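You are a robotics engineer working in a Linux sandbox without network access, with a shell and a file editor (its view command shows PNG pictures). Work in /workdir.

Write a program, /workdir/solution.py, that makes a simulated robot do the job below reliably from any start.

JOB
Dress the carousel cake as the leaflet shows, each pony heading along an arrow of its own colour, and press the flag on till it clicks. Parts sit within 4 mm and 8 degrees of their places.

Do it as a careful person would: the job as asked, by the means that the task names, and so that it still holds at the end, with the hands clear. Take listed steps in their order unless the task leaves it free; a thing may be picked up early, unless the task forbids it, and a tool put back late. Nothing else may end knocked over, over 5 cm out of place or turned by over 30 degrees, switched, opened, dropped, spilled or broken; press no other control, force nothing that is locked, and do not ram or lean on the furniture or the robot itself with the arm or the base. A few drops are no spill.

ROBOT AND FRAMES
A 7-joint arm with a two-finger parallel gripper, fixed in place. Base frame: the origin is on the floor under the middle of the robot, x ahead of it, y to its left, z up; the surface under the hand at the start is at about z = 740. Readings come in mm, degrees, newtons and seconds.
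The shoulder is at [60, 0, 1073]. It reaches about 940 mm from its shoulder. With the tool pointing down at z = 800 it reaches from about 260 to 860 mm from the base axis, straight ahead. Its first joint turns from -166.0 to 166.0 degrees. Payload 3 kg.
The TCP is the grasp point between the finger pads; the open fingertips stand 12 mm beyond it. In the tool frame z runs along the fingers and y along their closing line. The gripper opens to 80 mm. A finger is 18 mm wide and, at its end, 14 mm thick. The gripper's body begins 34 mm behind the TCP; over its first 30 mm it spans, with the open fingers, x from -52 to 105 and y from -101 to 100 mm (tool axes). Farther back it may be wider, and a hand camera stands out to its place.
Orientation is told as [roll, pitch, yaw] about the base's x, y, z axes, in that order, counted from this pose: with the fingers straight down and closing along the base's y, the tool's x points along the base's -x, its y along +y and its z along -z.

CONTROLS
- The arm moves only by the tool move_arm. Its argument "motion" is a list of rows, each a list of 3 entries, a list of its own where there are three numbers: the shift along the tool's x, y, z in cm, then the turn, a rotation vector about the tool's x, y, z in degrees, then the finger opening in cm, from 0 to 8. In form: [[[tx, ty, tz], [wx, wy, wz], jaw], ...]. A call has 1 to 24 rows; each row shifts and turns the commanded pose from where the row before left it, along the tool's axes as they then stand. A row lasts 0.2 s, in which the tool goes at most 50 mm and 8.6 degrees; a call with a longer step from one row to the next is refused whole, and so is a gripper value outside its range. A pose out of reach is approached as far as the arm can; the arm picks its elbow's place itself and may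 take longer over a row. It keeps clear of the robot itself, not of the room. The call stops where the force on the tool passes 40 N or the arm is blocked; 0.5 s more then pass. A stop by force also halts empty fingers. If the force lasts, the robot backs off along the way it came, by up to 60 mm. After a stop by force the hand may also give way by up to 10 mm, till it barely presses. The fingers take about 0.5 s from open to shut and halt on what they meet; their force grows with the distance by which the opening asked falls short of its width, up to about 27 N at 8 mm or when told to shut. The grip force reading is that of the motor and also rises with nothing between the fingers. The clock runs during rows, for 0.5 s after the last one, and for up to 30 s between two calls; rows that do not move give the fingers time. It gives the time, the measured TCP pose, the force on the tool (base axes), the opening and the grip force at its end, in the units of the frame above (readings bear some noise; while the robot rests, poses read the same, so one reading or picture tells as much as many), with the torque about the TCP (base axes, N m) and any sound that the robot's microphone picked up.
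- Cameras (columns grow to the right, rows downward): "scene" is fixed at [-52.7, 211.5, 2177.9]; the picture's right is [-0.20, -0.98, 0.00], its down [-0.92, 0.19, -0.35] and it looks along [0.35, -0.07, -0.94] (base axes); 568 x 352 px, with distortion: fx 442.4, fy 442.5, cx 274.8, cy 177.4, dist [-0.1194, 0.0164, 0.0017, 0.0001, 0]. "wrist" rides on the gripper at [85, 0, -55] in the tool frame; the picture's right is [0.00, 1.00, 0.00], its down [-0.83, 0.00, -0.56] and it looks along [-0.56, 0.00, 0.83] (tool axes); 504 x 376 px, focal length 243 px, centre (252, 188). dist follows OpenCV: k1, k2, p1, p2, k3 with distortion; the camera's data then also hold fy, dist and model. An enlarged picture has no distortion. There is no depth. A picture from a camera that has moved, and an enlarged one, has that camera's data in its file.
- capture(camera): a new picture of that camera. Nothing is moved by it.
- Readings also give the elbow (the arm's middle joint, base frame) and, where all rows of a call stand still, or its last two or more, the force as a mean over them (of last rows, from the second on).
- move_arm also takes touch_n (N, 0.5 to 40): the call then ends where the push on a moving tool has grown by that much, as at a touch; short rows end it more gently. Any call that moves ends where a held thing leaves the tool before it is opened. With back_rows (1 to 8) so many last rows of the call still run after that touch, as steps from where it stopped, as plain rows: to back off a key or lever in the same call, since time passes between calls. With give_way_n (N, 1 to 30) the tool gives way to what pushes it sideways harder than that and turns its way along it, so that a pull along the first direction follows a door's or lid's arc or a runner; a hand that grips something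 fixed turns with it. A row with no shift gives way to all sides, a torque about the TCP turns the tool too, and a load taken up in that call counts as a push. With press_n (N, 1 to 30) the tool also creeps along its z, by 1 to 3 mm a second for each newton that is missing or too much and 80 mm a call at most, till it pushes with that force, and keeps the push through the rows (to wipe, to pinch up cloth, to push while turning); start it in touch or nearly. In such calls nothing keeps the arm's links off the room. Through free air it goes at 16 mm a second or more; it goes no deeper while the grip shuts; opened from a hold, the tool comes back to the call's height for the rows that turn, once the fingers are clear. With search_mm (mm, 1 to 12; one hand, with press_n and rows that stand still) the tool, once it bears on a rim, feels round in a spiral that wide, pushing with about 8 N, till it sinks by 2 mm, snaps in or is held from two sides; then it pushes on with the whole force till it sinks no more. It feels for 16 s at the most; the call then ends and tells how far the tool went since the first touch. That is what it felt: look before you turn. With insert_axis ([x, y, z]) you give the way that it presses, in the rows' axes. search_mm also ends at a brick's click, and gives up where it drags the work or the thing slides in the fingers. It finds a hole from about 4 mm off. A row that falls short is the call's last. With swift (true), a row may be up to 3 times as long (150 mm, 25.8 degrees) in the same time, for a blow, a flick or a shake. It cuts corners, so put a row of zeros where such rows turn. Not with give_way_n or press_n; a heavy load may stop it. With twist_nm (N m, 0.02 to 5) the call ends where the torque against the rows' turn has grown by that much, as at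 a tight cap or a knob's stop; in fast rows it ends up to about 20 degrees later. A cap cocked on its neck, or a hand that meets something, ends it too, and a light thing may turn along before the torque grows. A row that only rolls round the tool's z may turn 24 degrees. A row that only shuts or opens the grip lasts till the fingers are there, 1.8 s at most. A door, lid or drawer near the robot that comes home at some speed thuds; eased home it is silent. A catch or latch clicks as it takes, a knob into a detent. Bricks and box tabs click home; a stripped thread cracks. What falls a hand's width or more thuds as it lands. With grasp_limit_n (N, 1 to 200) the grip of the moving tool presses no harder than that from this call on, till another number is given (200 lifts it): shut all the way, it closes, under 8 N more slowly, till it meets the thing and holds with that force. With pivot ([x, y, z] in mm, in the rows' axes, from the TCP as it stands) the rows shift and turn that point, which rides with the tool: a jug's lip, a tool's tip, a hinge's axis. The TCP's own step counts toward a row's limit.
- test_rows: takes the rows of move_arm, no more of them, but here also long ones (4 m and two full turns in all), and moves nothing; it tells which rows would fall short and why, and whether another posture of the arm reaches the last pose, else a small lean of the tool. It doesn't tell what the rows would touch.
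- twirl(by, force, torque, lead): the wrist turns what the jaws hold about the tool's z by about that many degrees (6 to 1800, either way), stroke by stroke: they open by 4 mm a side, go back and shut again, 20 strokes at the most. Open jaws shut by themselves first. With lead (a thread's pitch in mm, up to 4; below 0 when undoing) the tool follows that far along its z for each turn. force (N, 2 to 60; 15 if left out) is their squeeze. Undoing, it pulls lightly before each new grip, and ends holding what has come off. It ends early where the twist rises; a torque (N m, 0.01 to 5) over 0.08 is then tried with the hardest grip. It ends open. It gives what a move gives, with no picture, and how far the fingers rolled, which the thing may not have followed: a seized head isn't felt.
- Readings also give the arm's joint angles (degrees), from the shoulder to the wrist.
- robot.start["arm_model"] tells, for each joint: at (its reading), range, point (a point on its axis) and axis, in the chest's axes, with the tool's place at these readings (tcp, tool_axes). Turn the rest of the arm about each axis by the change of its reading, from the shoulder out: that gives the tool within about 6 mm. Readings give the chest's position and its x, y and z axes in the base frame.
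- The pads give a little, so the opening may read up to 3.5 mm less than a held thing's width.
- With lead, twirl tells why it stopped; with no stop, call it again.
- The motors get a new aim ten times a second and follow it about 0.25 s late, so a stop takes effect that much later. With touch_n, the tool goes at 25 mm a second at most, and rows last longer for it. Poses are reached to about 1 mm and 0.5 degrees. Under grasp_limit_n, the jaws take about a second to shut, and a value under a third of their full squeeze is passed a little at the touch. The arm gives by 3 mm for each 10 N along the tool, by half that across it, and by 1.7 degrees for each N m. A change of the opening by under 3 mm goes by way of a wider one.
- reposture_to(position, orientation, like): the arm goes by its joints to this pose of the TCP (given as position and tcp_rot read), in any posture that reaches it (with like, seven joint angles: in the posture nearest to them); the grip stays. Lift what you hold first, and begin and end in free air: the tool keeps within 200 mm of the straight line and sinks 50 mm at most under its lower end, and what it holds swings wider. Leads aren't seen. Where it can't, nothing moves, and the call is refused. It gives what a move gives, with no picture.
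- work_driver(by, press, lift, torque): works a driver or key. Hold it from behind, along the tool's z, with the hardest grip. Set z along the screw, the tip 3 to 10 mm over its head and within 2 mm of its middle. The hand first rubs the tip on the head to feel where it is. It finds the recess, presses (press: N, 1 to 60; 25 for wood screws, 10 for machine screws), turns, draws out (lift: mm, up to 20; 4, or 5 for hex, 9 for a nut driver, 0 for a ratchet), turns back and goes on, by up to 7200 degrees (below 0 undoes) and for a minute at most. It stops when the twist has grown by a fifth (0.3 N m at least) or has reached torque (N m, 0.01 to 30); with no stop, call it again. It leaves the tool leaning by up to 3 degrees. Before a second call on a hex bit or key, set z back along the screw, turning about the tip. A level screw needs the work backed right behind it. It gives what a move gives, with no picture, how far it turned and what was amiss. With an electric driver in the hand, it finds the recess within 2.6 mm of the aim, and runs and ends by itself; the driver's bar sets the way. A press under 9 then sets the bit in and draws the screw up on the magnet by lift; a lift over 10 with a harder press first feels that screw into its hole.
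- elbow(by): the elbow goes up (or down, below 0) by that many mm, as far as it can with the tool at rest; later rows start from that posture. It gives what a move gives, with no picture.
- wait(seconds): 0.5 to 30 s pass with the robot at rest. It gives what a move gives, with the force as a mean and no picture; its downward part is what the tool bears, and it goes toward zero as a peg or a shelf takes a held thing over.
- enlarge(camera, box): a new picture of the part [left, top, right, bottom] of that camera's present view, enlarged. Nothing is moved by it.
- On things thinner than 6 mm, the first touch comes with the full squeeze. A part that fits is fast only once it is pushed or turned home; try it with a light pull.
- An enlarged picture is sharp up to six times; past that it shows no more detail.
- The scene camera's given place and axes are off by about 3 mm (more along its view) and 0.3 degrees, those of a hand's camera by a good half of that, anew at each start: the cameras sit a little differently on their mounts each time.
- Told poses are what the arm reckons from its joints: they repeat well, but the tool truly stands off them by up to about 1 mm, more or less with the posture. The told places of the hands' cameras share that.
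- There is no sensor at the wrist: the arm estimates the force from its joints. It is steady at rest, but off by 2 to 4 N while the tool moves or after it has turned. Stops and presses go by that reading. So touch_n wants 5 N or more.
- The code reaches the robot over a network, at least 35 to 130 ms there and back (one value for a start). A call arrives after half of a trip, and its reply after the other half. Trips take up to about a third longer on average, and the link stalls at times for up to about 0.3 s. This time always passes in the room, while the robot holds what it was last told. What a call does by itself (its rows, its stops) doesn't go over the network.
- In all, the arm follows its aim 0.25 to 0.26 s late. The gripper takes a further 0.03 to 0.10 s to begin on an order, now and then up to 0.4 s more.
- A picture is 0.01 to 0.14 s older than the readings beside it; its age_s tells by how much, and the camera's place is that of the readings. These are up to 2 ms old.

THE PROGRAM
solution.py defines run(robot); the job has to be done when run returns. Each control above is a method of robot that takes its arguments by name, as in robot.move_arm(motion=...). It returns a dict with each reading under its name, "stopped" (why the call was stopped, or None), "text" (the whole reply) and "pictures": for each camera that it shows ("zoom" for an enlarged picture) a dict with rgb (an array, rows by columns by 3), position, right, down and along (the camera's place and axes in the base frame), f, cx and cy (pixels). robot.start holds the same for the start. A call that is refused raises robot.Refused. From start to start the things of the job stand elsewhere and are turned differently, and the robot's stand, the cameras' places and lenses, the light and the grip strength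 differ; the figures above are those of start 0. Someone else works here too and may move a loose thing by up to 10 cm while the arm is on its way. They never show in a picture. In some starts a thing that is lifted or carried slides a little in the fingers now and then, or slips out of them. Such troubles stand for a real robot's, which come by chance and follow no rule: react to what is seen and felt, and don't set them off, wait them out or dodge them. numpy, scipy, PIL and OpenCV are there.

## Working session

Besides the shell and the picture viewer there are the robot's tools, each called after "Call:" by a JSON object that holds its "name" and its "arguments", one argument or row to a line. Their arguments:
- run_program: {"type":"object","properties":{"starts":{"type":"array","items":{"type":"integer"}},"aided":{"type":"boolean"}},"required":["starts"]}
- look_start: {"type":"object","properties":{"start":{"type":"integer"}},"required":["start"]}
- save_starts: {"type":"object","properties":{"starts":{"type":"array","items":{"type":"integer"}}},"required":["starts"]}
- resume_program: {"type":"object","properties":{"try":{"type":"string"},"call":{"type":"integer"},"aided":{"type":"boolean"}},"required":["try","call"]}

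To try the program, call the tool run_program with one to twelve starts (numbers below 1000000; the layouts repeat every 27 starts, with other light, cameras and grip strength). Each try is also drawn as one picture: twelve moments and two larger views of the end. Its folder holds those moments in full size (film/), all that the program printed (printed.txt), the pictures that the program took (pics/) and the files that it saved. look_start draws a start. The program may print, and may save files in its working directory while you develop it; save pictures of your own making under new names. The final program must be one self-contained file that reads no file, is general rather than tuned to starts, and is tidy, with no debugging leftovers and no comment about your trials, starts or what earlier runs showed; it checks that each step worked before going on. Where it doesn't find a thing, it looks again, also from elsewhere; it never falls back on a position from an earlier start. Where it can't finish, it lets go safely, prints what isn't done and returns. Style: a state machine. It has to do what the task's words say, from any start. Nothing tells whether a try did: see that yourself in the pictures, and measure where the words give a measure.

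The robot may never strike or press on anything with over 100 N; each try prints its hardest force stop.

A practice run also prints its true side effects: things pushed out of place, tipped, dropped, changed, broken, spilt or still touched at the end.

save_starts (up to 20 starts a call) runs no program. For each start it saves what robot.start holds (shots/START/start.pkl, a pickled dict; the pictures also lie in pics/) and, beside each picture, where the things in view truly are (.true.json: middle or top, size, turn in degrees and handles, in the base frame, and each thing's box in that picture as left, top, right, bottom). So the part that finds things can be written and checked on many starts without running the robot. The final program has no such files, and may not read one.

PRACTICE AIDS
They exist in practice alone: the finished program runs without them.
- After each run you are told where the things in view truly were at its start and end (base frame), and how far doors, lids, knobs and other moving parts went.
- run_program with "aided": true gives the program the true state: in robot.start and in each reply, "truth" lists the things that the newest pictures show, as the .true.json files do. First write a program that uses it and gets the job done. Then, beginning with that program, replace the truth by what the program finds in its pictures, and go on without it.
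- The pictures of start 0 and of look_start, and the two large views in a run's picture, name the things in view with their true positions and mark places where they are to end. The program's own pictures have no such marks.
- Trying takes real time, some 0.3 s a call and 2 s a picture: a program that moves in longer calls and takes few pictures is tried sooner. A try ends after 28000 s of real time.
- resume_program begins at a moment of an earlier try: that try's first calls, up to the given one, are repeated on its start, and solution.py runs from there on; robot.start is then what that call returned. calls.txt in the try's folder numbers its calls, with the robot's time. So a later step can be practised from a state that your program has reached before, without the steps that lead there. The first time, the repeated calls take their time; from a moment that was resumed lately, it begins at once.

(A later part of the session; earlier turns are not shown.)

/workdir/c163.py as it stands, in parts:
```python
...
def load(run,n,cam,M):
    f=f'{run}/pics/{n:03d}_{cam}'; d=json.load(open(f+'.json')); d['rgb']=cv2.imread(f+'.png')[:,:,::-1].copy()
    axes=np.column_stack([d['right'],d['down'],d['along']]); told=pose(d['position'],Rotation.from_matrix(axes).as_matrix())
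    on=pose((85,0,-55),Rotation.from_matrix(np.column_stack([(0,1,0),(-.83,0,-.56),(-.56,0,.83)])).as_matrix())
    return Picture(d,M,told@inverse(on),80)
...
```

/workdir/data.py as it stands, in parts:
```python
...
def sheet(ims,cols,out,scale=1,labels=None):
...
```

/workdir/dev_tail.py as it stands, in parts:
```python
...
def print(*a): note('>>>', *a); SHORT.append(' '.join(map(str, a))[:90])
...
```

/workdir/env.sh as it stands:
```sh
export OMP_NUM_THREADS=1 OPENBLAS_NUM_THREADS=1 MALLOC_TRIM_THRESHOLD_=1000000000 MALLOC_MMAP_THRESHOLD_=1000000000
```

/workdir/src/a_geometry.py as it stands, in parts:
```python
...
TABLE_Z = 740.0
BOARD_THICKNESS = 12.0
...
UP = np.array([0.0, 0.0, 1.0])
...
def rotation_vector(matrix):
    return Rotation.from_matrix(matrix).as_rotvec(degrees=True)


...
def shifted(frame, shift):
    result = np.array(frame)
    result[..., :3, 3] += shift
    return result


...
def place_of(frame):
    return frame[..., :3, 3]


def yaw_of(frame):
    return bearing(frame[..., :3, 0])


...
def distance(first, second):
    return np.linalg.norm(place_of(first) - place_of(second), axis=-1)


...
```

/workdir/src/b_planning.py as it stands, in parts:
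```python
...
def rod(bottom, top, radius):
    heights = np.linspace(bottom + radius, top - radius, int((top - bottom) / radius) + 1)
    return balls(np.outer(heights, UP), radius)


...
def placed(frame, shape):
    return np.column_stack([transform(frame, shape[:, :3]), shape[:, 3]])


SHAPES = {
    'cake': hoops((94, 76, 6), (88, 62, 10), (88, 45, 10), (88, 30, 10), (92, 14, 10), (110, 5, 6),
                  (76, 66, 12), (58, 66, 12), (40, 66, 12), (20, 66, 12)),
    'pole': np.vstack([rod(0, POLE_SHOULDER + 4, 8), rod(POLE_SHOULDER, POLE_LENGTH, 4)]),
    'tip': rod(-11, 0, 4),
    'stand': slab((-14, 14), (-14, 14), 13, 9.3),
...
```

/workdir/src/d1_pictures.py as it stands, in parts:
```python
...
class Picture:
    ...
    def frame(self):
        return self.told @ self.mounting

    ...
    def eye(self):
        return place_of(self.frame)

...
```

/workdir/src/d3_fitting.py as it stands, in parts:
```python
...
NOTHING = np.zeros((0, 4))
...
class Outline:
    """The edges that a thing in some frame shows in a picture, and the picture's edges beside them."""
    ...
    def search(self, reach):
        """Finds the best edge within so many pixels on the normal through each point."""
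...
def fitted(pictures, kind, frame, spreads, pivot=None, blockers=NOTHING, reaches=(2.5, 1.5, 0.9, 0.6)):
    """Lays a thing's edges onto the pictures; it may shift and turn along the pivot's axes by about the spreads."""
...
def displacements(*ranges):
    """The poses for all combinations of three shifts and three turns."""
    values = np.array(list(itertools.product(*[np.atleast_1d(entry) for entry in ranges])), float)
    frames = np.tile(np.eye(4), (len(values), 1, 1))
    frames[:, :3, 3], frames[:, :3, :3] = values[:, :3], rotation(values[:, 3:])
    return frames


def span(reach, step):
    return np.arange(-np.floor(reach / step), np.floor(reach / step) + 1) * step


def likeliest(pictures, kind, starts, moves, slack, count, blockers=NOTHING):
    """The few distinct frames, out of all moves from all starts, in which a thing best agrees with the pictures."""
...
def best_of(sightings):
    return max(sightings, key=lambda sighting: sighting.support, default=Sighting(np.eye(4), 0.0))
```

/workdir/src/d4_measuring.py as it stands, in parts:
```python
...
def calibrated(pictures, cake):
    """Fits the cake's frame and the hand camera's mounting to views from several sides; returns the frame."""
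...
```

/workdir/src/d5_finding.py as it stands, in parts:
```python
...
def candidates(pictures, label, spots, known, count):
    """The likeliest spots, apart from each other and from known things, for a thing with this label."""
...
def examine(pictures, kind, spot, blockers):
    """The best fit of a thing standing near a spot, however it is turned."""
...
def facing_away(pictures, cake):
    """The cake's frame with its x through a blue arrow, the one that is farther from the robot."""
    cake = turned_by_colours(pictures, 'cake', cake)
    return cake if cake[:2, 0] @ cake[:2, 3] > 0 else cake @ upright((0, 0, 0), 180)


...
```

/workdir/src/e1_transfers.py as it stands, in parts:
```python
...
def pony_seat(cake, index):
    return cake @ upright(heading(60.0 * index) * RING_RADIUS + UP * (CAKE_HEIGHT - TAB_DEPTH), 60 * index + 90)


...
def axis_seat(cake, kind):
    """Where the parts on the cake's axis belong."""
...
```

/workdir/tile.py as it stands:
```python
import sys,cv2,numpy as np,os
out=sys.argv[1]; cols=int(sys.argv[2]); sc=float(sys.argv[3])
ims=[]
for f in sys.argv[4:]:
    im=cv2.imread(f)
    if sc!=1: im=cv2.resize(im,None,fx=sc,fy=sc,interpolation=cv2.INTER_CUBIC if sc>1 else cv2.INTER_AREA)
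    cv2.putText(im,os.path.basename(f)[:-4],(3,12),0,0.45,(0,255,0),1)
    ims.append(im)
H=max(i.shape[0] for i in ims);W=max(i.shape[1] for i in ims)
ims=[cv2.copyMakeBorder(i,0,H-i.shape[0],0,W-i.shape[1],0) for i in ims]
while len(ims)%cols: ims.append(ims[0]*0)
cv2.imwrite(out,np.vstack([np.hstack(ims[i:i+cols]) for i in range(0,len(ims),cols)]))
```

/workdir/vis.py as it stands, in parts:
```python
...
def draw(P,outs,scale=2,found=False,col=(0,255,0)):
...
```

```bash
cd /workdir; . ./env.sh; P=runs/037_start185/pics; python3 tile.py pics/s.png 3 0.85 $P/119_zoom.png $P/147_zoom.png $P/204_zoom.png $P/260_zoom.png $P/316_zoom.png $P/343_zoom.png; cat src/d3_fitting.py; cat src/d1_pictures.py
```

```text
# ----------------------------------------------------------------------------------------------
# Laying a thing's edges onto the edges in pictures
# ----------------------------------------------------------------------------------------------
NOTHING = np.zeros((0, 4))


def hidden_by(blockers, eye, points):
    """Which points lie behind one of the balls."""
    rays, offsets = unit(points - eye), blockers[:, :3] - eye
    along = rays @ offsets.T
    passing = (offsets ** 2).sum(1) - along ** 2 < blockers[:, 3] ** 2
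    return (passing & (along > 0) & (along + blockers[:, 3] < np.linalg.norm(points - eye, axis=1)[:, None])).any(1)


class Outline:
    """The edges that a thing in some frame shows in a picture, and the picture's edges beside them."""

    def __init__(self, picture, kind, frame, blockers=NOTHING):
        self.picture = picture
        points, directions = visible_edges(LOOKS[kind], transform(inverse(frame), picture.eye[None])[0])
        world = transform(frame, points)
        pixels = picture.project(world)
        along = picture.project(transform(frame, points + 0.1 * directions)) - pixels
        length = np.linalg.norm(along, axis=1) / (0.1 * picture.scale_at(world))
        good = picture.shows(pixels) & (length > 0.25) & ~hidden_by(blockers, picture.eye, world)
        self.points, self.directions, self.pixels = points[good], directions[good], pixels[good]
        self.normals = unit(along[good])[:, ::-1] * [1, -1]
        self.share = good.sum() / max(1, (length > 0.25).sum())
        self.scale = picture.scale_at(world).mean() if len(world) else 1.0
        self.found = self.strength = None

    def search(self, reach):
        """Finds the best edge within so many pixels on the normal through each point."""
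        steps = np.arange(-np.ceil(reach) - 1.5, np.ceil(reach) + 1.6, 0.5)
        line = self.pixels[:, None] + self.normals[:, None] * steps[:, None]
        beside = self.normals[:, None, ::-1] * [1.2, -1.2]
        strips = np.array([sample(self.picture.opponent, line + side * beside) for side in range(-2, 3)])
        colours = strips.mean(0)
        slope = np.linalg.norm(colours[:, 2:] - colours[:, :-2], axis=2)
        peaks = (slope[:, 1:-1] >= slope[:, 2:]) & (slope[:, 1:-1] > slope[:, :-2])
        askew = np.linalg.norm(strips[3:].mean(0) - strips[:2].mean(0), axis=2)[:, 2:-2] / 3.6
        floor = 0.02 * (colours[:, 2:-2, 0] + 20)
        strength = peaks * slope[:, 1:-1] ** 2 / (slope[:, 1:-1] ** 2 + 4 * askew ** 2 + floor ** 2)
        worth = strength * slope[:, 1:-1] ** 0.25 * np.exp(-0.8 * (steps[2:-2] / reach) ** 2)
        best, rows = worth.argmax(1), np.arange(len(line))
        before, peak, after = (slope[rows, best + shift] for shift in range(3))
        offset = steps[best + 2] + 0.25 * np.clip((after - before) / np.maximum(2 * peak - before - after, 1e-6), -1, 1)
        self.strength = strength[rows, best]
        self.found = self.pixels + self.normals * offset[:, None]
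        return self

    def misses(self, frame, camera=None):
        """How many pixels each edge of the thing lies from the edge found for it."""
        return ((self.picture.project(transform(frame, self.points), camera) - self.found) * self.normals).sum(1)

    def agreement(self, frames, slack):
        """How well the picture's edges run along these ones in each of many frames, give or take slack mm."""
        grain = self.picture.grain(slack * self.scale)
        chosen = np.arange(len(self.points)) * 0.618 % 1 * len(self.points) < 120
        pixels = self.picture.project(transform(frames, self.points[chosen]))
        along = self.picture.project(transform(frames, (self.points + 0.1 * self.directions)[chosen])) - pixels
        expected = -np.exp(2j * np.arctan2(along[..., 1], along[..., 0]))
        return ((self.picture.look_up(grain, pixels) * expected.conj()).real * self.picture.shows(pixels)).mean(1)


def settle(misses, weights, values, spreads, tolerance):
    """Values near zero, in units of their spreads, that make most of the misses small."""
    now = misses(values)
    slopes = np.column_stack([(misses(values + step) - now) / 0.01 if step.any() else 0 * now
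                              for step in np.diag(spreads) * 0.01])
    change = np.zeros(len(values))
    for _ in range(8):
        trust = weights / (1 + ((now + slopes @ change) / tolerance) ** 2) ** 1.5 / tolerance ** 2
        normal = slopes.T @ (slopes * trust[:, None]) + np.eye(len(values))
        change = -np.linalg.solve(normal, slopes.T @ (trust * now) + values / np.maximum(spreads, 1e-9))
    return values + change * spreads


def displacement(values):
    """The pose for three shifts and a rotation vector."""
    return pose(values[:3], rotation(values[3:]))


class Sighting:
    """A frame for a thing, with the share of its edges that the pictures bear out."""

    def __init__(self, frame, support):
        self.frame, self.support = frame, support


def fitted(pictures, kind, frame, spreads, pivot=None, blockers=NOTHING, reaches=(2.5, 1.5, 0.9, 0.6)):
    """Lays a thing's edges onto the pictures; it may shift and turn along the pivot's axes by about the spreads."""
    pivot = pose(place_of(frame)) if pivot is None else pivot
    values, spreads, rest = np.zeros(6), np.array(spreads, float), inverse(pivot) @ frame

    def moved(by):
        return pivot @ displacement(by) @ rest

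    def outlines(reach):
        drawn = [Outline(picture, kind, moved(values), blockers) for picture in pictures]
        return [outline.search(max(1.5, reach * outline.scale)) for outline in drawn if outline.share > 0.2]

    for reach in reaches:
        seen = outlines(reach)
        if not seen:
            return Sighting(frame, 0.0)
        tolerance = np.concatenate([np.full(len(o.points), max(0.6, 0.25 * reach * o.scale)) for o in seen])
        values = settle(lambda by: np.concatenate([outline.misses(moved(by)) for outline in seen]),
                        0.2 * np.concatenate([outline.strength for outline in seen]), values, spreads, tolerance)
    borne = [o.strength * np.exp(-0.5 * (o.misses(moved(values)) / (0.6 + 0.06 * o.scale)) ** 2) for o in outlines(0.4)]
    return Sighting(moved(values), np.concatenate(borne).mean() if borne else 0.0)


def displacements(*ranges):
    """The poses for all combinations of three shifts and three turns."""
    values = np.array(list(itertools.product(*[np.atleast_1d(entry) for entry in ranges])), float)
    frames = np.tile(np.eye(4), (len(values), 1, 1))
    frames[:, :3, 3], frames[:, :3, :3] = values[:, :3], rotation(values[:, 3:])
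    return frames


def span(reach, step):
    return np.arange(-np.floor(reach / step), np.floor(reach / step) + 1) * step


def likeliest(pictures, kind, starts, moves, slack, count, blockers=NOTHING):
    """The few distinct frames, out of all moves from all starts, in which a thing best agrees with the pictures."""
    frames, score = np.array(starts)[:, None] @ moves, np.zeros((len(starts), len(moves)))
    for (index, start), picture in itertools.product(enumerate(starts), pictures):
        outline = Outline(picture, kind, start, blockers)
        if outline.share > 0.2:
            score[index] += np.concatenate([outline.agreement(batch, slack) for batch in batches(frames[index], 200)])
    frames, score = frames.reshape(-1, 4, 4), score.ravel()
    marks = transform(frames, SHAPES[kind][::max(1, len(SHAPES[kind]) // 6), :3] + [3, 0, 0])
    chosen = []
    while len(chosen) < count and np.isfinite(score.max()):
        chosen.append(frames[score.argmax()])
        score[np.linalg.norm(marks - marks[score.argmax()], axis=2).max(1) < 1.5 + 2 * slack] = -np.inf
    return chosen


def best_of(sightings):
    return max(sightings, key=lambda sighting: sighting.support, default=Sighting(np.eye(4), 0.0))


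# ----------------------------------------------------------------------------------------------
# Pictures
# ----------------------------------------------------------------------------------------------
# Each paint as conditions on a pixel's tints: (mix of the tints, value that does not fit, value that fits fully).
ROSY, WARM, LIGHT = np.eye(3)
COOL = [(WARM, 0.6, 0.3), (ROSY, 0.4, 0.25), (ROSY, -0.4, -0.25)]
PAINTS = {'pink': [(ROSY, 0.2, 0.5)], 'yellow': [(ROSY, -0.42, -0.65), (WARM, 1.1, 1.45)], 'blue': COOL,
          'white': COOL + [(LIGHT, -0.2, -0.05)], 'green': [(ROSY + WARM, -0.2, -0.5), (ROSY, -0.2, -0.45)],
          'dark': [(LIGHT, -0.1, -0.3)]}


def sample(image, pixels):
    """The image's values at pixel coordinates of shape (rows, columns, 2)."""
    if not pixels.size:
        return np.zeros(pixels.shape[:2] + image.shape[2:], np.float32)
    return cv2.remap(image, (pixels - 0.5).astype(np.float32), None, cv2.INTER_LINEAR, borderMode=cv2.BORDER_REPLICATE)


class Picture:
    """A picture from the hand's camera; the mounting's error, as far as it is known, is shared between pictures."""

    def __init__(self, data, mounting, tool, opening):
        self.rgb, self.mounting, self.tool, self.opening = data['rgb'], mounting, tool, opening
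        axes = np.column_stack([data['right'], data['down'], data['along']])
        self.told = pose(data['position'], Rotation.from_matrix(axes).as_matrix())
        self.focal = np.array([data['f'], data.get('fy', data['f'])], float)
        self.distortion = data.get('dist')
        self.centre = np.array([data['cx'], data['cy']], float)
        self.size = np.array(self.rgb.shape[1::-1])
        self.grains = {}

    @property
    def frame(self):
        return self.told @ self.mounting

    @property
    def eye(self):
        return place_of(self.frame)

    def scale_at(self, points):
        """Pixels per mm at these points."""
        return self.focal[0] / np.maximum((points - self.eye) @ self.frame[:3, 2], 1)

    def project(self, points, frame=None):
        """Pixel coordinates of points; those that the lens cannot see land far outside."""
        frame = self.frame if frame is None else frame
        local = (np.asarray(points, float) - frame[:3, 3]) @ frame[:3, :3]
        plane = local[..., :2] / np.maximum(local[..., 2:], 1e-3)
        if self.distortion is not None:
            k1, k2, p1, p2, k3 = self.distortion
            square = np.minimum((plane ** 2).sum(-1, keepdims=True), 2.0)
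            plane = (plane * (1 + square * (k1 + square * (k2 + square * k3)) + 2 * (plane @ [p2, p1])[..., None])
                     + square * [p2, p1])
        return np.clip(plane * self.focal + self.centre, -1e4, 1e4)

    def clear(self):
        """Where the picture shows the room rather than its border or the fingers."""
        mask = np.zeros(self.rgb.shape[:2], np.uint8)
        mask[3:-3, 3:-3] = 1
        corners = hand_corners(self.opening + 5).reshape(-1, len(CORNERS), 3)
        for box in corners[len(HAND_BOXES):]:
            cv2.fillConvexPoly(mask, cv2.convexHull(self.project(transform(self.tool, box)).astype(np.int32)), 0)
        return mask.astype(bool)

    def look_up(self, image, pixels):
        cells = np.clip(pixels, 0, self.size - 1).astype(int)
        return image[cells[..., 1], cells[..., 0]]

    def shows(self, pixels):
        return self.look_up(self.clear, pixels)

    def opponent(self):
        """Brightness and two colour differences, lightly smoothed."""
        mix = np.array([(0.33, 0.34, 0.33), (1.0, -1.0, 0.0), (0.0, 0.8, -0.8)], np.float32)
        return cv2.GaussianBlur(self.rgb.astype(np.float32) @ mix.T, (0, 0), 0.7)

    def tints(self):
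        """How rosy and how warm each pixel is, whatever its brightness, and how much lighter than its surroundings."""
        mix = np.array([(1, -2, 1), (1, 0, -1), (0, 1, 0)], np.float32)
        tints = np.log(cv2.GaussianBlur(self.rgb.astype(np.float32), (0, 0), 0.6) + 6) @ mix.T
        tints[..., 2] -= cv2.GaussianBlur(tints[..., 2].copy(), (0, 0), 0.025 * self.focal[0])
        return tints

    def paint(self, name):
        """How well each pixel fits one of the kit's paints, from 0 to 1."""
        return np.prod([ramp(self.tints @ np.float32(mix), low, high) for mix, low, high in PAINTS[name]], 0)

    def grain(self, blur):
        """The direction across the edges near each pixel, as a complex number of twice its angle."""
        blur = 1.25 ** round(np.log(max(blur, 0.5)) / np.log(1.25))
        if blur not in self.grains:
            across, down = (cv2.Sobel(self.opponent, cv2.CV_32F, dx, 1 - dx) / 8 for dx in (1, 0))
            energy = (across ** 2 + down ** 2).sum(2) + (0.025 * (self.opponent[..., 0] + 25)) ** 2
            field = np.dstack([(across ** 2 - down ** 2).sum(2) / energy, 2 * (across * down).sum(2) / energy])
            field = cv2.GaussianBlur(field, (0, 0), blur) - cv2.GaussianBlur(field, (0, 0), 4 * blur)
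            self.grains[blur] = field[..., 0] + 1j * field[..., 1]
        return self.grains[blur]


class Camera:
    """Aims the hand's camera and takes pictures, whole or enlarged round a place."""

    def __init__(self, robot, arm):
        self.robot, self.arm = robot, arm
        self.mounting = np.eye(4)
        self.lens = self.whole()
        self.on_tool = inverse(arm.tool) @ self.lens.told

    def _picture(self, data):
        return Picture(data, self.mounting, self.arm.tool, self.arm.opening)

    def whole(self):
        return self._picture(self.robot.capture(camera='wrist')['pictures']['wrist'])

    def enlarged(self, points):
        """A picture that just holds these points."""
        size = self.lens.size
        pixels = np.clip(self.lens.project(points, self.arm.tool @ self.on_tool), 0, size)
        low, high = pixels.min(0), pixels.max(0)
        half = size * np.clip(((high - low + 8) / size).max(), 1 / 6, 1) / 2
        if half[0] > 0.45 * size[0]:
            return self.whole()
        middle = np.clip((low + high) / 2, half, size - half)
        box = [int(round(value)) for value in (*(middle - half), *(middle + half))]
        return self._picture(self.robot.enlarge(camera='wrist', box=box)['pictures']['zoom'])

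    def close_up(self, kind, frame, margin, below=0.0):
        """A picture of a thing with a margin round it, and with more room along its axis below it."""
        shape = np.vstack([SHAPES[kind], SHAPES[kind] - (0, 0, below, 0)])
        offsets = np.vstack([np.eye(3), -np.eye(3)])[:, None] * (shape[:, 3:] + margin)
        return self.enlarged(transform(frame, (shape[:, :3] + offsets).reshape(-1, 3)))

    def viewing_pose(self, target, away, yaw, pitch):
        """The tool pose from which the camera looks at a target so far away."""
        tool = tool_pose((0, 0, 0), yaw, pitch)
        camera = tool @ self.on_tool
        return shifted(tool, target - camera[:3, 2] * away - place_of(camera))

    def aim_at(self, target, away, yaw, pitch):
        """Brings the camera to look at a target, as nearly as wished as the arm can; False if it cannot at all."""
        changes = list(itertools.product((0, 90), (0, 20, -20, 45, -45, 90, -90), (0, -15, 15, -30)))
        poses = [self.viewing_pose(target, *np.add((away, yaw, pitch), change)) for change in changes]
        ways = self.arm.planner.approaches(poses, 0, 80, least=25)
        ways.sort(key=lambda way: way.cost + np.abs(changes[way.index]) @ (0.12, 0.25, 0.33))
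        for way in ways[:4]:
            try:
                self.arm.travel(way)
            except NoWay:
                continue
            if self.arm.jaw < 80:
                self.arm.set_jaw(80)
            return True
        return False
```

View /workdir/pics/s.png

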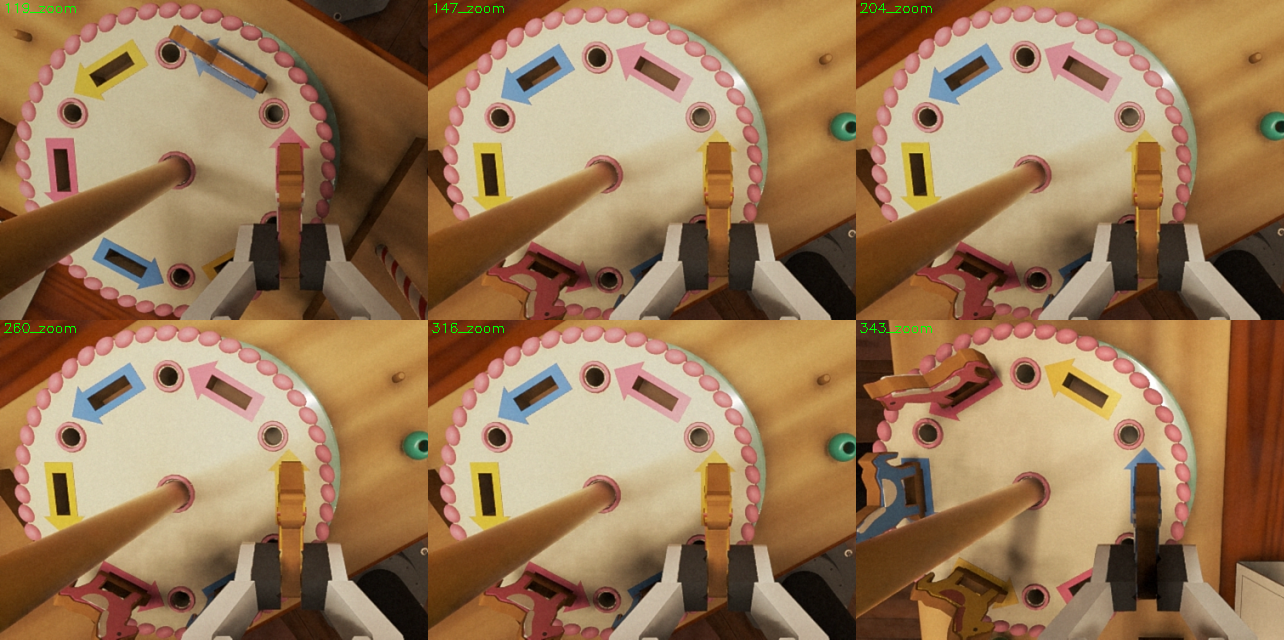

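```bash
cd /workdir; . ./env.sh; cat env.sh data.py | head -60; grep -n "def pony_seat" -A8 src/*.py; grep -n "^SHAPES" -A14 src/*.py; grep -n "HANDLING =" -A22 src/e1_transfers.py; grep -n "def furniture" -A16 src/*.py
```

```text
export OMP_NUM_THREADS=1 OPENBLAS_NUM_THREADS=1 MALLOC_TRIM_THRESHOLD_=1000000000 MALLOC_MMAP_THRESHOLD_=1000000000
import pickle,glob,json,cv2,numpy as np,re,os
from core import *
def runs(pat='01[23]_*'): return sorted(glob.glob('runs/'+pat))
def log(run):
    L=pickle.load(open(run+'/log.pkl','rb'))
    ns=sorted({int(os.path.basename(f).split('_')[0]) for f in glob.glob(run+'/pics/*.png')})
    E=[e for e in L if e['cam']]
    assert len(ns)==len(E),(run,len(ns),len(E))
    for e,n in zip(E,ns): e['file']=n
    last=None
    for e in L:
        if 'position' in e['reply'] and (last is None or e['call'] not in ('capture','enlarge')): last=e['reply']
        e['tool']=tool_pose(last['position'],last['tcp_rot'][2],last['tcp_rot'][1],last['tcp_rot'][0]); e['opening']=last['opening']
    return L
def rawpic(run,e,cam=None):
    cam=cam or e['cam'][0]
    f=f"{run}/pics/{e['file']:03d}_{cam}"
    d=json.load(open(f+'.json')); d['rgb']=cv2.imread(f+'.png')[:,:,::-1].copy(); return d
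def pic(run,e,mounting=None,cam=None):
    if mounting is None: mounting=e['extra'].get('mounting',np.eye(4))
    if isinstance(mounting,dict): mounting=mounting['wrist']
    return Picture(rawpic(run,e,cam),mounting,e['tool'],e['opening'])
def pics(L,pat): return [e for e in L if e['cam'] and re.search(pat,e['tag'])]
def tool_at(L,e):
    r=[x for x in L if x['n']<=e['n'] and 'position' in x['reply']][-1]['reply']
    return tool_pose(r['position'],r['tcp_rot'][2],r['tcp_rot'][1],r['tcp_rot'][0])
def sheet(ims,cols,out,scale=1,labels=None):
    o=[]
    for i,im in enumerate(ims):
        im=np.ascontiguousarray(im[:,:,::-1]) if im.ndim==3 else cv2.cvtColor(im,cv2.COLOR_GRAY2BGR)
        if scale!=1: im=cv2.resize(im,None,fx=scale,fy=scale,interpolation=cv2.INTER_AREA if scale<1 else cv2.INTER_CUBIC)
        if labels: cv2.putText(im,str(labels[i]),(3,12),0,0.45,(0,255,0),1)
        o.append(im)
    H=max(i.shape[0] for i in o);W=max(i.shape[1] for i in o)
    o=[cv2.copyMakeBorder(i,0,H-i.shape[0]+2,0,W-i.shape[1]+2,0) for i in o]
    while len(o)%cols: o.append(o[0]*0)
    cv2.imwrite(out,np.vstack([np.hstack(o[i:i+cols]) for i in range(0,len(o),cols)]))
def true_cake(L):
    t=[t for t in L[0]['reply']['truth'] if t['name']=='iced cake'][0]
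    return upright((t['centre'][0],t['centre'][1],752),t['yaw']+90)
src/e1_transfers.py:124:def pony_seat(cake, index):
src/e1_transfers.py-125-    return cake @ upright(heading(60.0 * index) * RING_RADIUS + UP * (CAKE_HEIGHT - TAB_DEPTH), 60 * index + 90)
src/e1_transfers.py-126-
src/e1_transfers.py-127-
src/e1_transfers.py-128-def stick_seat(cake, index):
src/e1_transfers.py-129-    return cake @ pose(heading(60.0 * index + 30) * RING_RADIUS + UP * (CAKE_HEIGHT - HOLE_DEPTH))
src/e1_transfers.py-130-
src/e1_transfers.py-131-
src/e1_transfers.py-132-def axis_seat(cake, kind):
src/b_planning.py:29:SHAPES = {
src/b_planning.py-30-    'cake': hoops((94, 76, 6), (88, 62, 10), (88, 45, 10), (88, 30, 10), (92, 14, 10), (110, 5, 6),
src/b_planning.py-31-                  (76, 66, 12), (58, 66, 12), (40, 66, 12), (20, 66, 12)),
src/b_planning.py-32-    'pole': np.vstack([rod(0, POLE_SHOULDER + 4, 8), rod(POLE_SHOULDER, POLE_LENGTH, 4)]),
src/b_planning.py-33-    'tip': rod(-11, 0, 4),
src/b_planning.py-34-    'stand': slab((-14, 14), (-14, 14), 13, 9.3),
src/b_planning.py-35-    'stick': rod(0, STICK_LENGTH, 5),
src/b_planning.py-36-    'slot': slab((-10, 10), (0, 0), RACK_HEIGHT, 5),
src/b_planning.py-37-    'pony': np.vstack([balls(in_xz(along_outline(PONY_OUTLINE, 5)[0], y), 0.5) for y in (-3.5, 3.5)]),
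src/b_planning.py-38-    'canopy': np.vstack([hoops((87, 6, 6), (87, 16, 6), (72, 20, 8), (58, 26, 8), (44, 32, 8), (28, 39, 8)),
src/b_planning.py-39-                         rod(40, CANOPY_HEIGHT + 2, 13)]),
src/b_planning.py-40-    'bead': balls(np.array([[0, 0, BEAD_HEIGHT / 2]]), 12.5),
src/b_planning.py-41-    'flag': np.vstack([rod(-2, 29, 8), rod(24, FLAG_HEIGHT, 3),
src/b_planning.py-42-                       balls(in_xz(np.array([(7, 55), (7, 42), (17, 52), (17, 45), (27, 48.5), (35, 48.5)])), 3)]),
src/b_planning.py-43-}
31:HANDLING = {
32-    'pole': Handling([grip(0, 198, 0, 0)], ALL_ROUND, 8, 30, (110, 75), HOLE_DEPTH, 14),
33-    'stick': Handling([grip(0, 115, 0, 0), grip(0, 123, 0, 0, 2), grip(0, 123, 0, -15, 8)], ALL_ROUND, 10, 30,
34-                      (160, 150), HOLE_DEPTH, 12),
35-    'pony': Handling([grip(-17, 43, 180, 27), grip(16, 47, 0, 27), grip(-19, 42, 180, 21, 3), grip(18, 47, 0, 22, 3)],
36-                     [0], 8, 22, (160, 190), TAB_DEPTH, 8,
37-                     [grip(x, z, yaw, pitch, 3) for x, z in ((-14, 40), (14, 46)) for yaw in (0, 180)
38-                      for pitch in (-16, 0, 16)]),
39-    'canopy': Handling([grip(0, 73.5, yaw, 0) for yaw in (0, 30)], range(0, 360, 60), 26, 52, (215, 110), 60, 5,
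40-                       [grip(0, 73.5, yaw, pitch, 6) for yaw in (0, 30) for pitch in (-18, 18)]),
41-    'bead': Handling([grip(0, 16 + min(abs(pitch) / 15, 2), 0, pitch, abs(pitch) / 6)
42-                      for pitch in (0, 15, -15, 30, -30, 45)],
43-                     range(0, 360, 15), 25, 42, (120, 80), BEAD_DEPTH, 5,
44-                     [grip(0, 18, 7.5, pitch, 4 + abs(pitch) / 6) for pitch in (0, 8, -8, 22, -22, 38, -40, 52)], 15),
45-    'flag': Handling([grip(2, z, yaw + skew, pitch, abs(pitch) / 6 + abs(skew) / 10 + (z - 40) / 6) for z in (40, 52)
46-                      for yaw in (0, 180) for skew in (0, 20, -20) for pitch in (0, 15, -15, 30, -30)],
47-                     [0], 4, 24, (120, 70), 12, 9,
48-                     [grip(0, 73, yaw, 0, 10) for yaw in range(0, 360, 15)]
49-                     + [grip(0, 73.4, yaw, pitch, 13) for yaw in (90, 270) for pitch in (-15, 15)]),
50-}
51-
52-
53-def centred_in_fingers(kind, held):
src/b_planning.py:46:def furniture(board):
src/b_planning.py-47-    """The board's two pegs and the leaflet on its easel behind it, as balls."""
src/b_planning.py-48-    rise, across = np.meshgrid(np.arange(0, 301, 15.0), np.arange(-520, -99, 15.0))
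src/b_planning.py-49-    sheet = np.column_stack([163 + 0.52 * rise.ravel(), across.ravel(), 0.86 * rise.ravel() - BOARD_THICKNESS - 4])
src/b_planning.py-50-    pegs = [rod(0, 13, 4) + (x, -181, 0, 0) for x in (-6, -86)]
src/b_planning.py-51-    return placed(board, np.vstack([balls(sheet, 11), *pegs]))
src/b_planning.py-52-
src/b_planning.py-53-
src/b_planning.py-54-# ----------------------------------------------------------------------------------------------
src/b_planning.py-55-# The arm's kinematics and its room to move
src/b_planning.py-56-# ----------------------------------------------------------------------------------------------
src/b_planning.py-57-LINKS = ((0, 0, 0), (0, 0, -90), (0, 316, 90), (82.5, 0, 90), (-82.5, 384, -90), (0, 0, 90), (88, 0, 90))
src/b_planning.py-58-JOINT_SIGN = np.array([1, 1, 1, -1, 1, -1, 1.0])
src/b_planning.py-59-JOINT_ZERO = np.array([0, 0, 0, 0, 0, 180, 45.0])
src/b_planning.py-60-FLANGE_TO_TOOL = upright((0, 0, 207), 135.0)
src/b_planning.py-61-LINK_BALLS = {
src/b_planning.py-62-    2: [(0, 0, -60, 62), (82, 40, 0, 64)],
```

```bash
cd /workdir; . ./env.sh; grep -n "^def grip" -A6 src/e1_transfers.py; cat > c185.py <<'E'
from c163 import *
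r='runs/037_start185'; M=np.eye(4)
spots = np.array(list(itertools.product(range(-100, 800, 4), range(-700, 750, 4), [TABLE_Z + BOARD_THICKNESS])))
spot=candidates([load(r,5,'wrist',M)],'cake',spots,NOTHING,3)[0]
p=load(r,6,'zoom',M); s=examine([p],'cake',spot,NOTHING)
cake=facing_away([p],shifted(s.frame,UP*(spot[2]-s.frame[2,3])))
ps=[load(r,c,'zoom',M) for c in (10,15,20)]
cake=facing_away(ps,calibrated(ps,cake)); print(place_of(cake),yaw_of(cake),place_of(M))
pole=placed(axis_seat(cake,'pole'),SHAPES['pole'])
ims=[]
for n in (91,119,147,204,260,316,343,370,395):
    p=load(r,n,'zoom',M); p.opening=7.5
    # nearest seat, held pony 48 over it
    i=min(range(6),key=lambda i: np.linalg.norm(place_of(p.tool-pony_seat(cake,i))[:2]))
    held=shifted(pony_seat(cake,i),UP*48)
    out=[]
    for extra in (0,3):
        b=np.vstack([pole,placed(held,SHAPES['pony']+(0,0,0,extra))])
        s=fitted([p],'cake',cake,(2,2,0,0,0,.3),None,b)
        out.append((round(Outline(p,'cake',cake,b).share,2),round(s.support,3),place_of(s.frame-cake).round(1)[:2]))
    print(n,i,out)
    if n in (147,316):
        o=Outline(p,'cake',s.frame,b).search(1.5); ims.append(vis.draw(p,[o],2,True))
sheet(ims,2,'pics/s.png',0.8)
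E
python3 c185.py
```

```text
12:def grip(x, z, yaw, pitch, penalty=0.0):
13-    """A pose of the tool in a part's frame, with the cost of using it."""
14-    return tool_pose((x, 0, z), yaw, pitch), penalty
15-
16-
17-class Handling:
18-    """How a kind of part is handled.
[382.1688161  489.35080594 751.15287632] 45.38666497968163 [-1.5392417  -0.16652899 -3.11375186]
91 3 [(np.float64(0.79), np.float64(0.822), array([-0.9, -1.7])), (np.float64(0.66), np.float64(0.878), array([-0.9, -1.7]))]
119 2 [(np.float64(0.79), np.float64(0.788), array([-0.7,  0.5])), (np.float64(0.68), np.float64(0.828), array([-0.7,  0.5]))]
147 4 [(np.float64(0.78), np.float64(0.16), array([ 0.5, -0.7])), (np.float64(0.67), np.float64(0.148), array([ 0.6, -0.7]))]
204 4 [(np.float64(0.79), np.float64(0.215), array([-0.8,  1.1])), (np.float64(0.67), np.float64(0.157), array([0.3, 1.6]))]
260 4 [(np.float64(0.79), np.float64(0.15), array([ 0.4, -0.8])), (np.float64(0.67), np.float64(0.162), array([0.3, 1.7]))]
316 4 [(np.float64(0.79), np.float64(0.21), array([-0.7,  1. ])), (np.float64(0.68), np.float64(0.178), array([-0.3,  1.4]))]
343 0 [(np.float64(0.79), np.float64(0.608), array([-0.2, -1.5])), (np.float64(0.68), np.float64(0.622), array([-0.2, -1.5]))]
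370 1 [(np.float64(0.79), np.float64(0.706), array([ 0.4, -0.2])), (np.float64(0.68), np.float64(0.747), array([ 0.4, -0.2]))]
395 2 [(np.float64(0.0), 0.0, array([0., 0.])), (np.float64(0.0), 0.0, array([0., 0.]))]
```

View /workdir/pics/s.png

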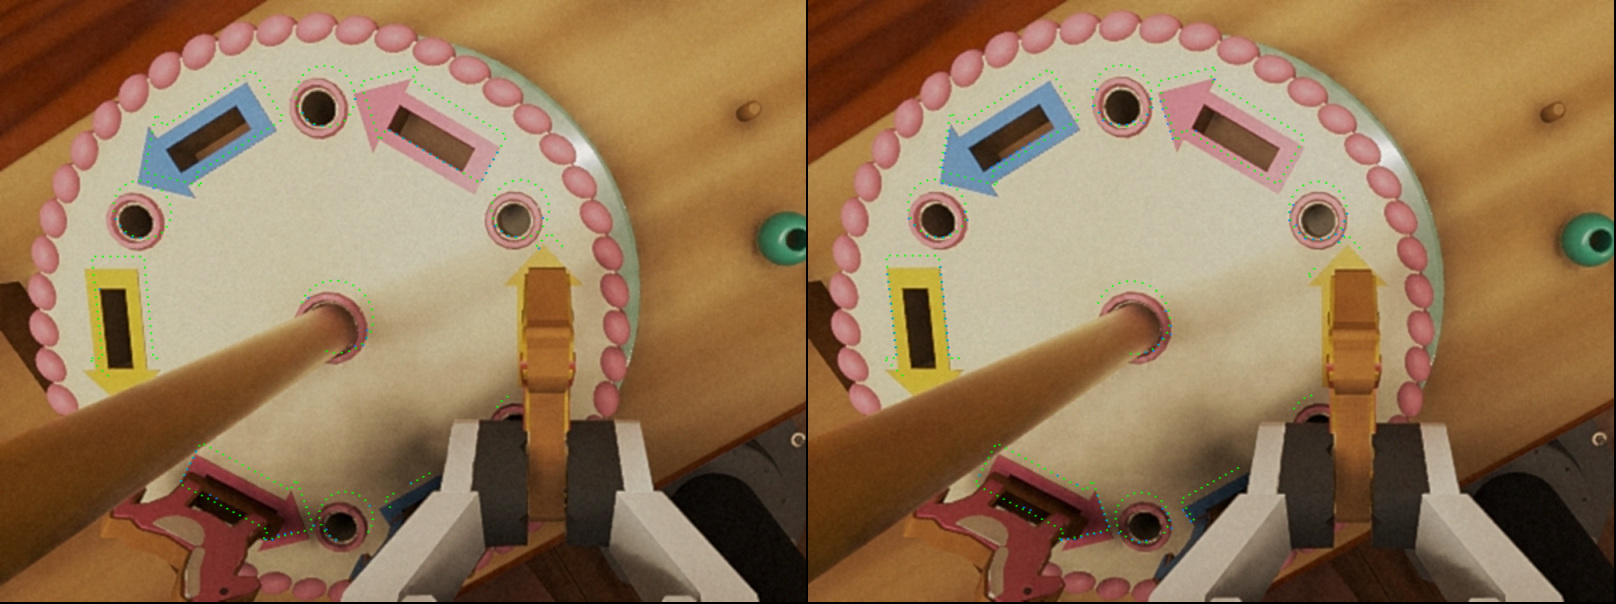

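```bash
cd /workdir; . ./env.sh; cat > ev_aim.py <<'E'
from c163 import *
import sys,time
spots = np.array(list(itertools.product(range(-100, 800, 4), range(-700, 750, 4), [TABLE_Z + BOARD_THICKNESS])))
for r in sorted(sum((glob.glob('runs/'+a+'*') for a in sys.argv[1:]),[])):
    M=np.eye(4)
    F=[(int(os.path.basename(f)[:3]),os.path.basename(f)[4:-4]) for f in sorted(glob.glob(r+'/pics/*.png'))]
    Z=[n for n,c in F if c=='zoom']; W=[n for n,c in F if c=='wrist']
    first=next(i for i,n in enumerate(Z) if n+1 in W)
    try:
        p=load(r,Z[first-1],'zoom',M); w=max(n for n in W if n<Z[first-1])
        for spot in candidates([load(r,w,'wrist',M)],'cake',spots,NOTHING,3):
            s=examine([p],'cake',spot,NOTHING)
            if s.support>.3: break
        cake=facing_away([p],shifted(s.frame,UP*(spot[2]-s.frame[2,3])))
        ps=[load(r,c,'zoom',M) for c in Z[first:first+3]]
        cake=facing_away(ps,calibrated(ps,cake))
    except Exception as e: print(r,'skip',e); continue
    pole=placed(axis_seat(cake,'pole'),SHAPES['pole']); rows=[]
    for n in Z:
        if n-1 not in Z: continue
        p=load(r,n,'zoom',M); p.opening=8
        if np.linalg.norm(place_of(p.tool-cake)[:2])>100: continue
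        b=np.vstack([pole,placed(p.tool,rod(-5,60,10))])
        old=fitted([p],'cake',cake,(2,2,0,0,0,.3),None,b)
        t=time.time()
        new=best_of(fitted([p],'cake',s,(2,2,0,0,0,.3),None,b) for s in likeliest([p],'cake',[cake],displacements(span(8,1),span(8,1),0,0,0,0),.8,2,b))
        t=time.time()-t
        rows.append((n,old.support,new.support,distance(new.frame,cake),distance(new.frame,old.frame)))
    R=np.array(rows)
    print(r[5:],'M',place_of(M).round(1),'z',cake[2,3].round(1),'n',len(R),'min old %.2f new %.2f maxoff %.1f'%(R[:,1].min(),R[:,2].min(),R[:,3].max()),'t %.2f'%t,
          ' '.join('[%d %.2f>%.2f off%.1f d%.1f]'%tuple(x) for x in R if x[4]>.3 or x[2]<.4),flush=True)
E
time python3 ev_aim.py 037 033 032
```

```text
032_start152 M [ 0.8 -0.5 -1.4] z 751.6 n 13 min old 0.57 new 0.57 maxoff 0.9 t 0.08 
032_start153 M [-1.3  0.8 -1. ] z 752.1 n 13 min old 0.54 new 0.53 maxoff 1.1 t 0.07 
032_start154 M [-0.8  0.7 -1.1] z 751.7 n 13 min old 0.55 new 0.55 maxoff 0.7 t 0.08 
032_start155 M [ 0.3 -0.  -1.1] z 751.7 n 14 min old 0.66 new 0.66 maxoff 0.5 t 0.08 
032_start156 M [ 0.3  1.8 -0.8] z 751.2 n 13 min old 0.57 new 0.56 maxoff 0.9 t 0.08 
032_start157 M [ 0.  -0.2  0.4] z 751.8 n 14 min old 0.60 new 0.60 maxoff 0.6 t 0.08 
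032_start158 M [ 0.7 -1.  -2.4] z 751.1 n 13 min old 0.59 new 0.59 maxoff 0.5 t 0.07 
032_start159 M [ 0.6 -1.8  1.1] z 751.4 n 13 min old 0.65 new 0.65 maxoff 0.8 t 0.07 
032_start160 M [1.6 0.6 0.4] z 751.5 n 13 min old 0.56 new 0.56 maxoff 1.8 t 0.08 
032_start161 M [0.9 0.2 2.3] z 751.9 n 13 min old 0.64 new 0.64 maxoff 0.5 t 0.07 
032_start162 M [-0.3  0.1  4.1] z 751.3 n 13 min old 0.61 new 0.61 maxoff 0.7 t 0.07 
032_start163 M [-1.7  1.6  3.1] z 751.2 n 13 min old 0.57 new 0.57 maxoff 0.7 t 0.08 
033_start164 M [0.4 0.2 0.4] z 751.1 n 6 min old 0.79 new 0.79 maxoff 0.9 t 0.07 
033_start165 M [ 0.6 -0.6  0. ] z 751.4 n 13 min old 0.55 new 0.55 maxoff 0.8 t 0.08 
033_start166 M [ 0.  -0.   1.2] z 751.9 n 13 min old 0.58 new 0.58 maxoff 1.0 t 0.07 
033_start167 M [-0.3 -0.8 -1.9] z 751.9 n 14 min old 0.61 new 0.61 maxoff 1.6 t 0.07 
033_start168 M [-0.4 -0.1  1.3] z 750.6 n 13 min old 0.53 new 0.53 maxoff 1.0 t 0.08 
033_start169 M [-0.5 -0.7 -3.7] z 751.1 n 13 min old 0.58 new 0.58 maxoff 0.6 t 0.11 
033_start170 M [-0.9 -1.3 -0.2] z 751.4 n 13 min old 0.58 new 0.58 maxoff 0.8 t 0.08 
033_start171 M [0.6 0.1 0.4] z 752.2 n 13 min old 0.58 new 0.58 maxoff 0.8 t 0.08 
033_start172 M [-0.3  0.  -0.4] z 752.3 n 13 min old 0.58 new 0.58 maxoff 0.7 t 0.10 
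033_start173 M [ 0.7  0.6 -0.9] z 751.4 n 13 min old 0.57 new 0.57 maxoff 0.5 t 0.09 
033_start174 M [-0.1  0.2 -0.7] z 751.7 n 13 min old 0.58 new 0.58 maxoff 0.7 t 0.08 
033_start181 M [-0.   0.8 -0.6] z 752.0 n 13 min old 0.60 new 0.60 maxoff 0.8 t 0.09 
037_start175 M [-1.5 -0.4  2.4] z 751.4 n 13 min old 0.59 new 0.59 maxoff 0.9 t 0.07 
037_start176 M [-0.8  0.9 -4.7] z 751.6 n 13 min old 0.58 new 0.58 maxoff 0.6 t 0.08 
037_start177 M [-0.6 -0.5  0.5] z 751.5 n 13 min old 0.59 new 0.59 maxoff 0.4 t 0.07 
037_start178 M [ 2.2 -0.5 -1.7] z 751.3 n 13 min old 0.59 new 0.59 maxoff 0.9 t 0.08 
037_start179 M [ 1.   0.8 -1. ] z 751.6 n 13 min old 0.56 new 0.56 maxoff 1.6 t 0.08 
037_start180 M [-0.3 -0.   2. ] z 751.2 n 13 min old 0.59 new 0.59 maxoff 0.9 t 0.08 
037_start182 M [ 1.4 -0.9  0. ] z 752.1 n 13 min old 0.59 new 0.59 maxoff 1.1 t 0.08 
037_start183 M [-0.3  0.6 -0.5] z 750.8 n 13 min old 0.58 new 0.58 maxoff 0.8 t 0.07 
037_start184 M [1.1 0.4 3.7] z 751.4 n 13 min old 0.64 new 0.64 maxoff 0.9 t 0.08 
037_start185 M [-1.5 -0.2 -3.1] z 751.2 n 16 min old 0.13 new 0.59 maxoff 3.7 t 0.07 [147 0.13>0.80 off3.6 d3.3] [204 0.18>0.84 off3.6 d3.3] [260 0.17>0.81 off3.7 d3.3] [316 0.18>0.84 off3.5 d3.4]
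037_start186 M [-0.6  0.8 -2.3] z 751.5 n 13 min old 0.66 new 0.66 maxoff 0.8 t 0.07 
037_start187 M [-0.6  0.1  3.1] z 751.3 n 13 min old 0.57 new 0.57 maxoff 0.6 t 0.07 
real	1m33.652s
user	1m33.107s
sys	0m0.328s
```

```bash
cd /workdir; . ./env.sh; cat > c185b.py <<'E'
from c163 import *
r='runs/037_start185'; M=np.eye(4)
spots = np.array(list(itertools.product(range(-100, 800, 4), range(-700, 750, 4), [TABLE_Z + BOARD_THICKNESS])))
for w,z,cs,aim in ((5,6,(10,15,20),147),(169,170,(173,177,181),204),(225,226,(229,234,238),260),(281,282,(285,289,293),316)):
    spot=candidates([load(r,w,'wrist',M)],'cake',spots,NOTHING,3)[0]
    p=load(r,z,'zoom',M); s=examine([p],'cake',spot,NOTHING)
    cake=facing_away([p],shifted(s.frame,UP*(spot[2]-s.frame[2,3])))
    ps=[load(r,c,'zoom',M) for c in cs]
    cake=facing_away(ps,calibrated(ps,cake))
    print(place_of(cake).round(1),round(yaw_of(cake),2),'M',place_of(M).round(1),rotation_vector(M[:3,:3]).round(2),[round(fitted([q],'cake',cake,np.zeros(6),reaches=()).support,2) for q in ps],[round(yaw_of(q.tool)) for q in ps])
    p=load(r,aim,'zoom',M); p.opening=8
    b=np.vstack([placed(axis_seat(cake,'pole'),SHAPES['pole']),placed(p.tool,rod(-5,60,10))])
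    new=best_of(fitted([p],'cake',s,(2,2,0,0,0,.3),None,b) for s in likeliest([p],'cake',[cake],displacements(span(8,1),span(8,1),0,0,0,0),.8,2,b))
    print('   aim',round(yaw_of(p.tool)),place_of(p.tool).round(),round(new.support,2),place_of(new.frame-cake).round(1),round(fitted([p],'cake',cake,(2,2,0,0,0,.3),None,b).support,2))
E
python3 c185b.py; cat src/c_arm.py
```

```text
[382.2 489.4 751.2] 45.39 M [-1.5 -0.2 -3.1] [-0.   -0.13 -0.01] [np.float64(0.87), np.float64(0.52), np.float64(0.86)] [145, -135, -55]
   aim 15 [384. 417. 906.] 0.8 [-3.6  0.4  0. ] 0.13
[382.1 489.4 751.4] 45.36 M [-1.5 -0.1 -3.4] [ 0.   -0.13 -0.01] [np.float64(0.75), np.float64(0.72), np.float64(0.72)] [145, -135, -54]
   aim 15 [384. 417. 906.] 0.83 [-3.5  0.1  0. ] 0.21
[382.  489.5 751.5] 45.38 M [-1.5 -0.1 -3.3] [-0.01 -0.12 -0.  ] [np.float64(0.74), np.float64(0.49), np.float64(0.73)] [145, -135, -55]
   aim 15 [384. 417. 906.] 0.83 [-3.5  0.   0. ] 0.2
[381.8 489.4 751.3] 45.41 M [-1.5 -0.2 -3.3] [-0.01 -0.12 -0.  ] [np.float64(0.75), np.float64(0.44), np.float64(0.74)] [145, -135, -55]
   aim 16 [383. 417. 906.] 0.84 [-3.1  0.1  0. ] 0.84


# ----------------------------------------------------------------------------------------------
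# Moving the arm
# ----------------------------------------------------------------------------------------------
class Trouble(Exception):
    """A step did not work out."""


class Dropped(Trouble):
    """The held part has left the fingers."""


class NoWay(Trouble):
    """The arm has no clear way to a posture."""


class Arm:
    """Moves the tool and keeps track of the pose that it was last told to hold."""

    def __init__(self, robot, planner):
        self.robot, self.planner = robot, planner
        self.reading = robot.start
        self.aim = self.tool
        self.jaw = min(self.opening, 80.0)
        self.load = None
        self.held_width = None
        self.column = None
        self.sounds = ''

    @property
    def tool(self):
        roll, pitch, yaw = self.reading['tcp_rot']
        return tool_pose(self.reading['position'], yaw, pitch, roll)

    @property
    def joints(self):
        return np.array(self.reading['joint angles'], float)

    @property
    def opening(self):
        return self.reading['opening']

    @property
    def holding(self):
        return self.held_width is not None

    def _take(self, reading):
        """Keeps a reply and tells whether the call ran to its end."""
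        self.reading = reading
        self.sounds += str(reading.get('heard') or '')
        if self.holding and self.opening < 0.4 * self.held_width:
            self.aim, self.load, self.held_width = self.tool, None, None
            raise Dropped('the part slipped out of the fingers')
        return not reading['stopped']

    def move(self, goal, step=40.0, rest=0, **options):
        """Goes straight to a pose; False if the call was stopped on the way."""
        start = self.aim
        shift = place_of(goal) - place_of(start)
        turn = rotation_vector(start[:3, :3].T @ goal[:3, :3])
        count = int(max(1, np.ceil(np.linalg.norm(shift) / step), np.ceil(np.linalg.norm(turn) / 7)))
        rows = [[(shift @ start[:3, :3] @ rotation(turn * index / count) / count / 10).tolist(),
                 (turn / count).tolist(), self.jaw / 10] for index in range(count)]
        rows += [[[0, 0, 0], [0, 0, 0], self.jaw / 10]] * rest
        self.aim = np.array(goal)
        for first in range(0, len(rows), 24):
            if not self._take(self.robot.move_arm(motion=rows[first:first + 24], **options)):
                way = unit(shift)
                got = (place_of(self.tool) - place_of(start)) @ way
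                self.aim = shifted(goal, way * got - shift)
                if np.linalg.norm(turn) > 2 or np.linalg.norm(place_of(self.aim) - place_of(self.tool)) > 4:
                    self.aim = self.tool
                return False
        return True

    def move_freely(self, goal, step=40.0):
        if not self.move(goal, step):
            raise Trouble(f'the arm was stopped: {self.reading["stopped"]}')

    def corrected(self, goal, point=(0, 0, 0)):
        """The pose to ask for so that a point riding with the tool gets to where it is in the goal pose."""
        point = np.array([point], float)
        miss = (transform(self.aim, point) - transform(self.tool, point))[0]
        return shifted(goal, np.clip(miss, -3, 3))

    def set_jaw(self, *openings):
        self.jaw = float(openings[-1])
        self._take(self.robot.move_arm(motion=[[[0, 0, 0], [0, 0, 0], float(width) / 10]
                                               for width in (*openings, self.jaw)]))

    def release(self, opening):
        """Lets go in two stages, so that the part is not jolted."""
        self.load = self.held_width = None
        self.set_jaw(min(self.opening + 5, opening), opening)

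    def repose(self, joints):
        """Goes by the joints to a posture, in legs short enough to stay on the checked way."""
        start = self.joints
        count = int(np.abs((joints - start) / [35, 35, 45, 35, 60, 45, 100]).max()) + 1
        for share in np.arange(1, count + 1) / count:
            posture = start + share * (joints - start)
            self.aim = self.planner.kinematics.tool(posture)[0]
            angles = Rotation.from_matrix(self.aim[:3, :3] @ TOOL_DOWN).as_euler('xyz', degrees=True)
            try:
                arrived = self._take(self.robot.reposture_to(
                    position=place_of(self.aim).tolist(), orientation=angles.tolist(), like=posture.tolist()))
            except self.robot.Refused:
                goal, self.aim = self.aim, self.tool
                arrived = self.move(goal, 25)
            if not arrived:
                self.aim = self.tool
                raise Trouble(f'the arm was stopped: {self.reading["stopped"]}')

    def rise(self, height):
        """Goes straight up until the TCP is this high, or as far as the arm reaches."""
        if height > self.aim[2, 3] + 1:
            self.move(shifted(self.aim, UP * (height - self.aim[2, 3])), 25)

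    def leave_column(self):
        if self.column:
            self.rise(self.column.ceiling)
        self.column = None

    def travel(self, approach):
        """Goes to the top of an approach, from where it can move straight down and up."""
        self.leave_column()
        way = self.planner.route(self.joints, approach.hover, max(self.opening, self.jaw), self.load)
        if way is None:
            raise NoWay('no clear way for the arm')
        for posture in way:
            if np.abs(posture - self.joints).max() > 0.3:
                self.repose(posture)
        self.column = approach
```

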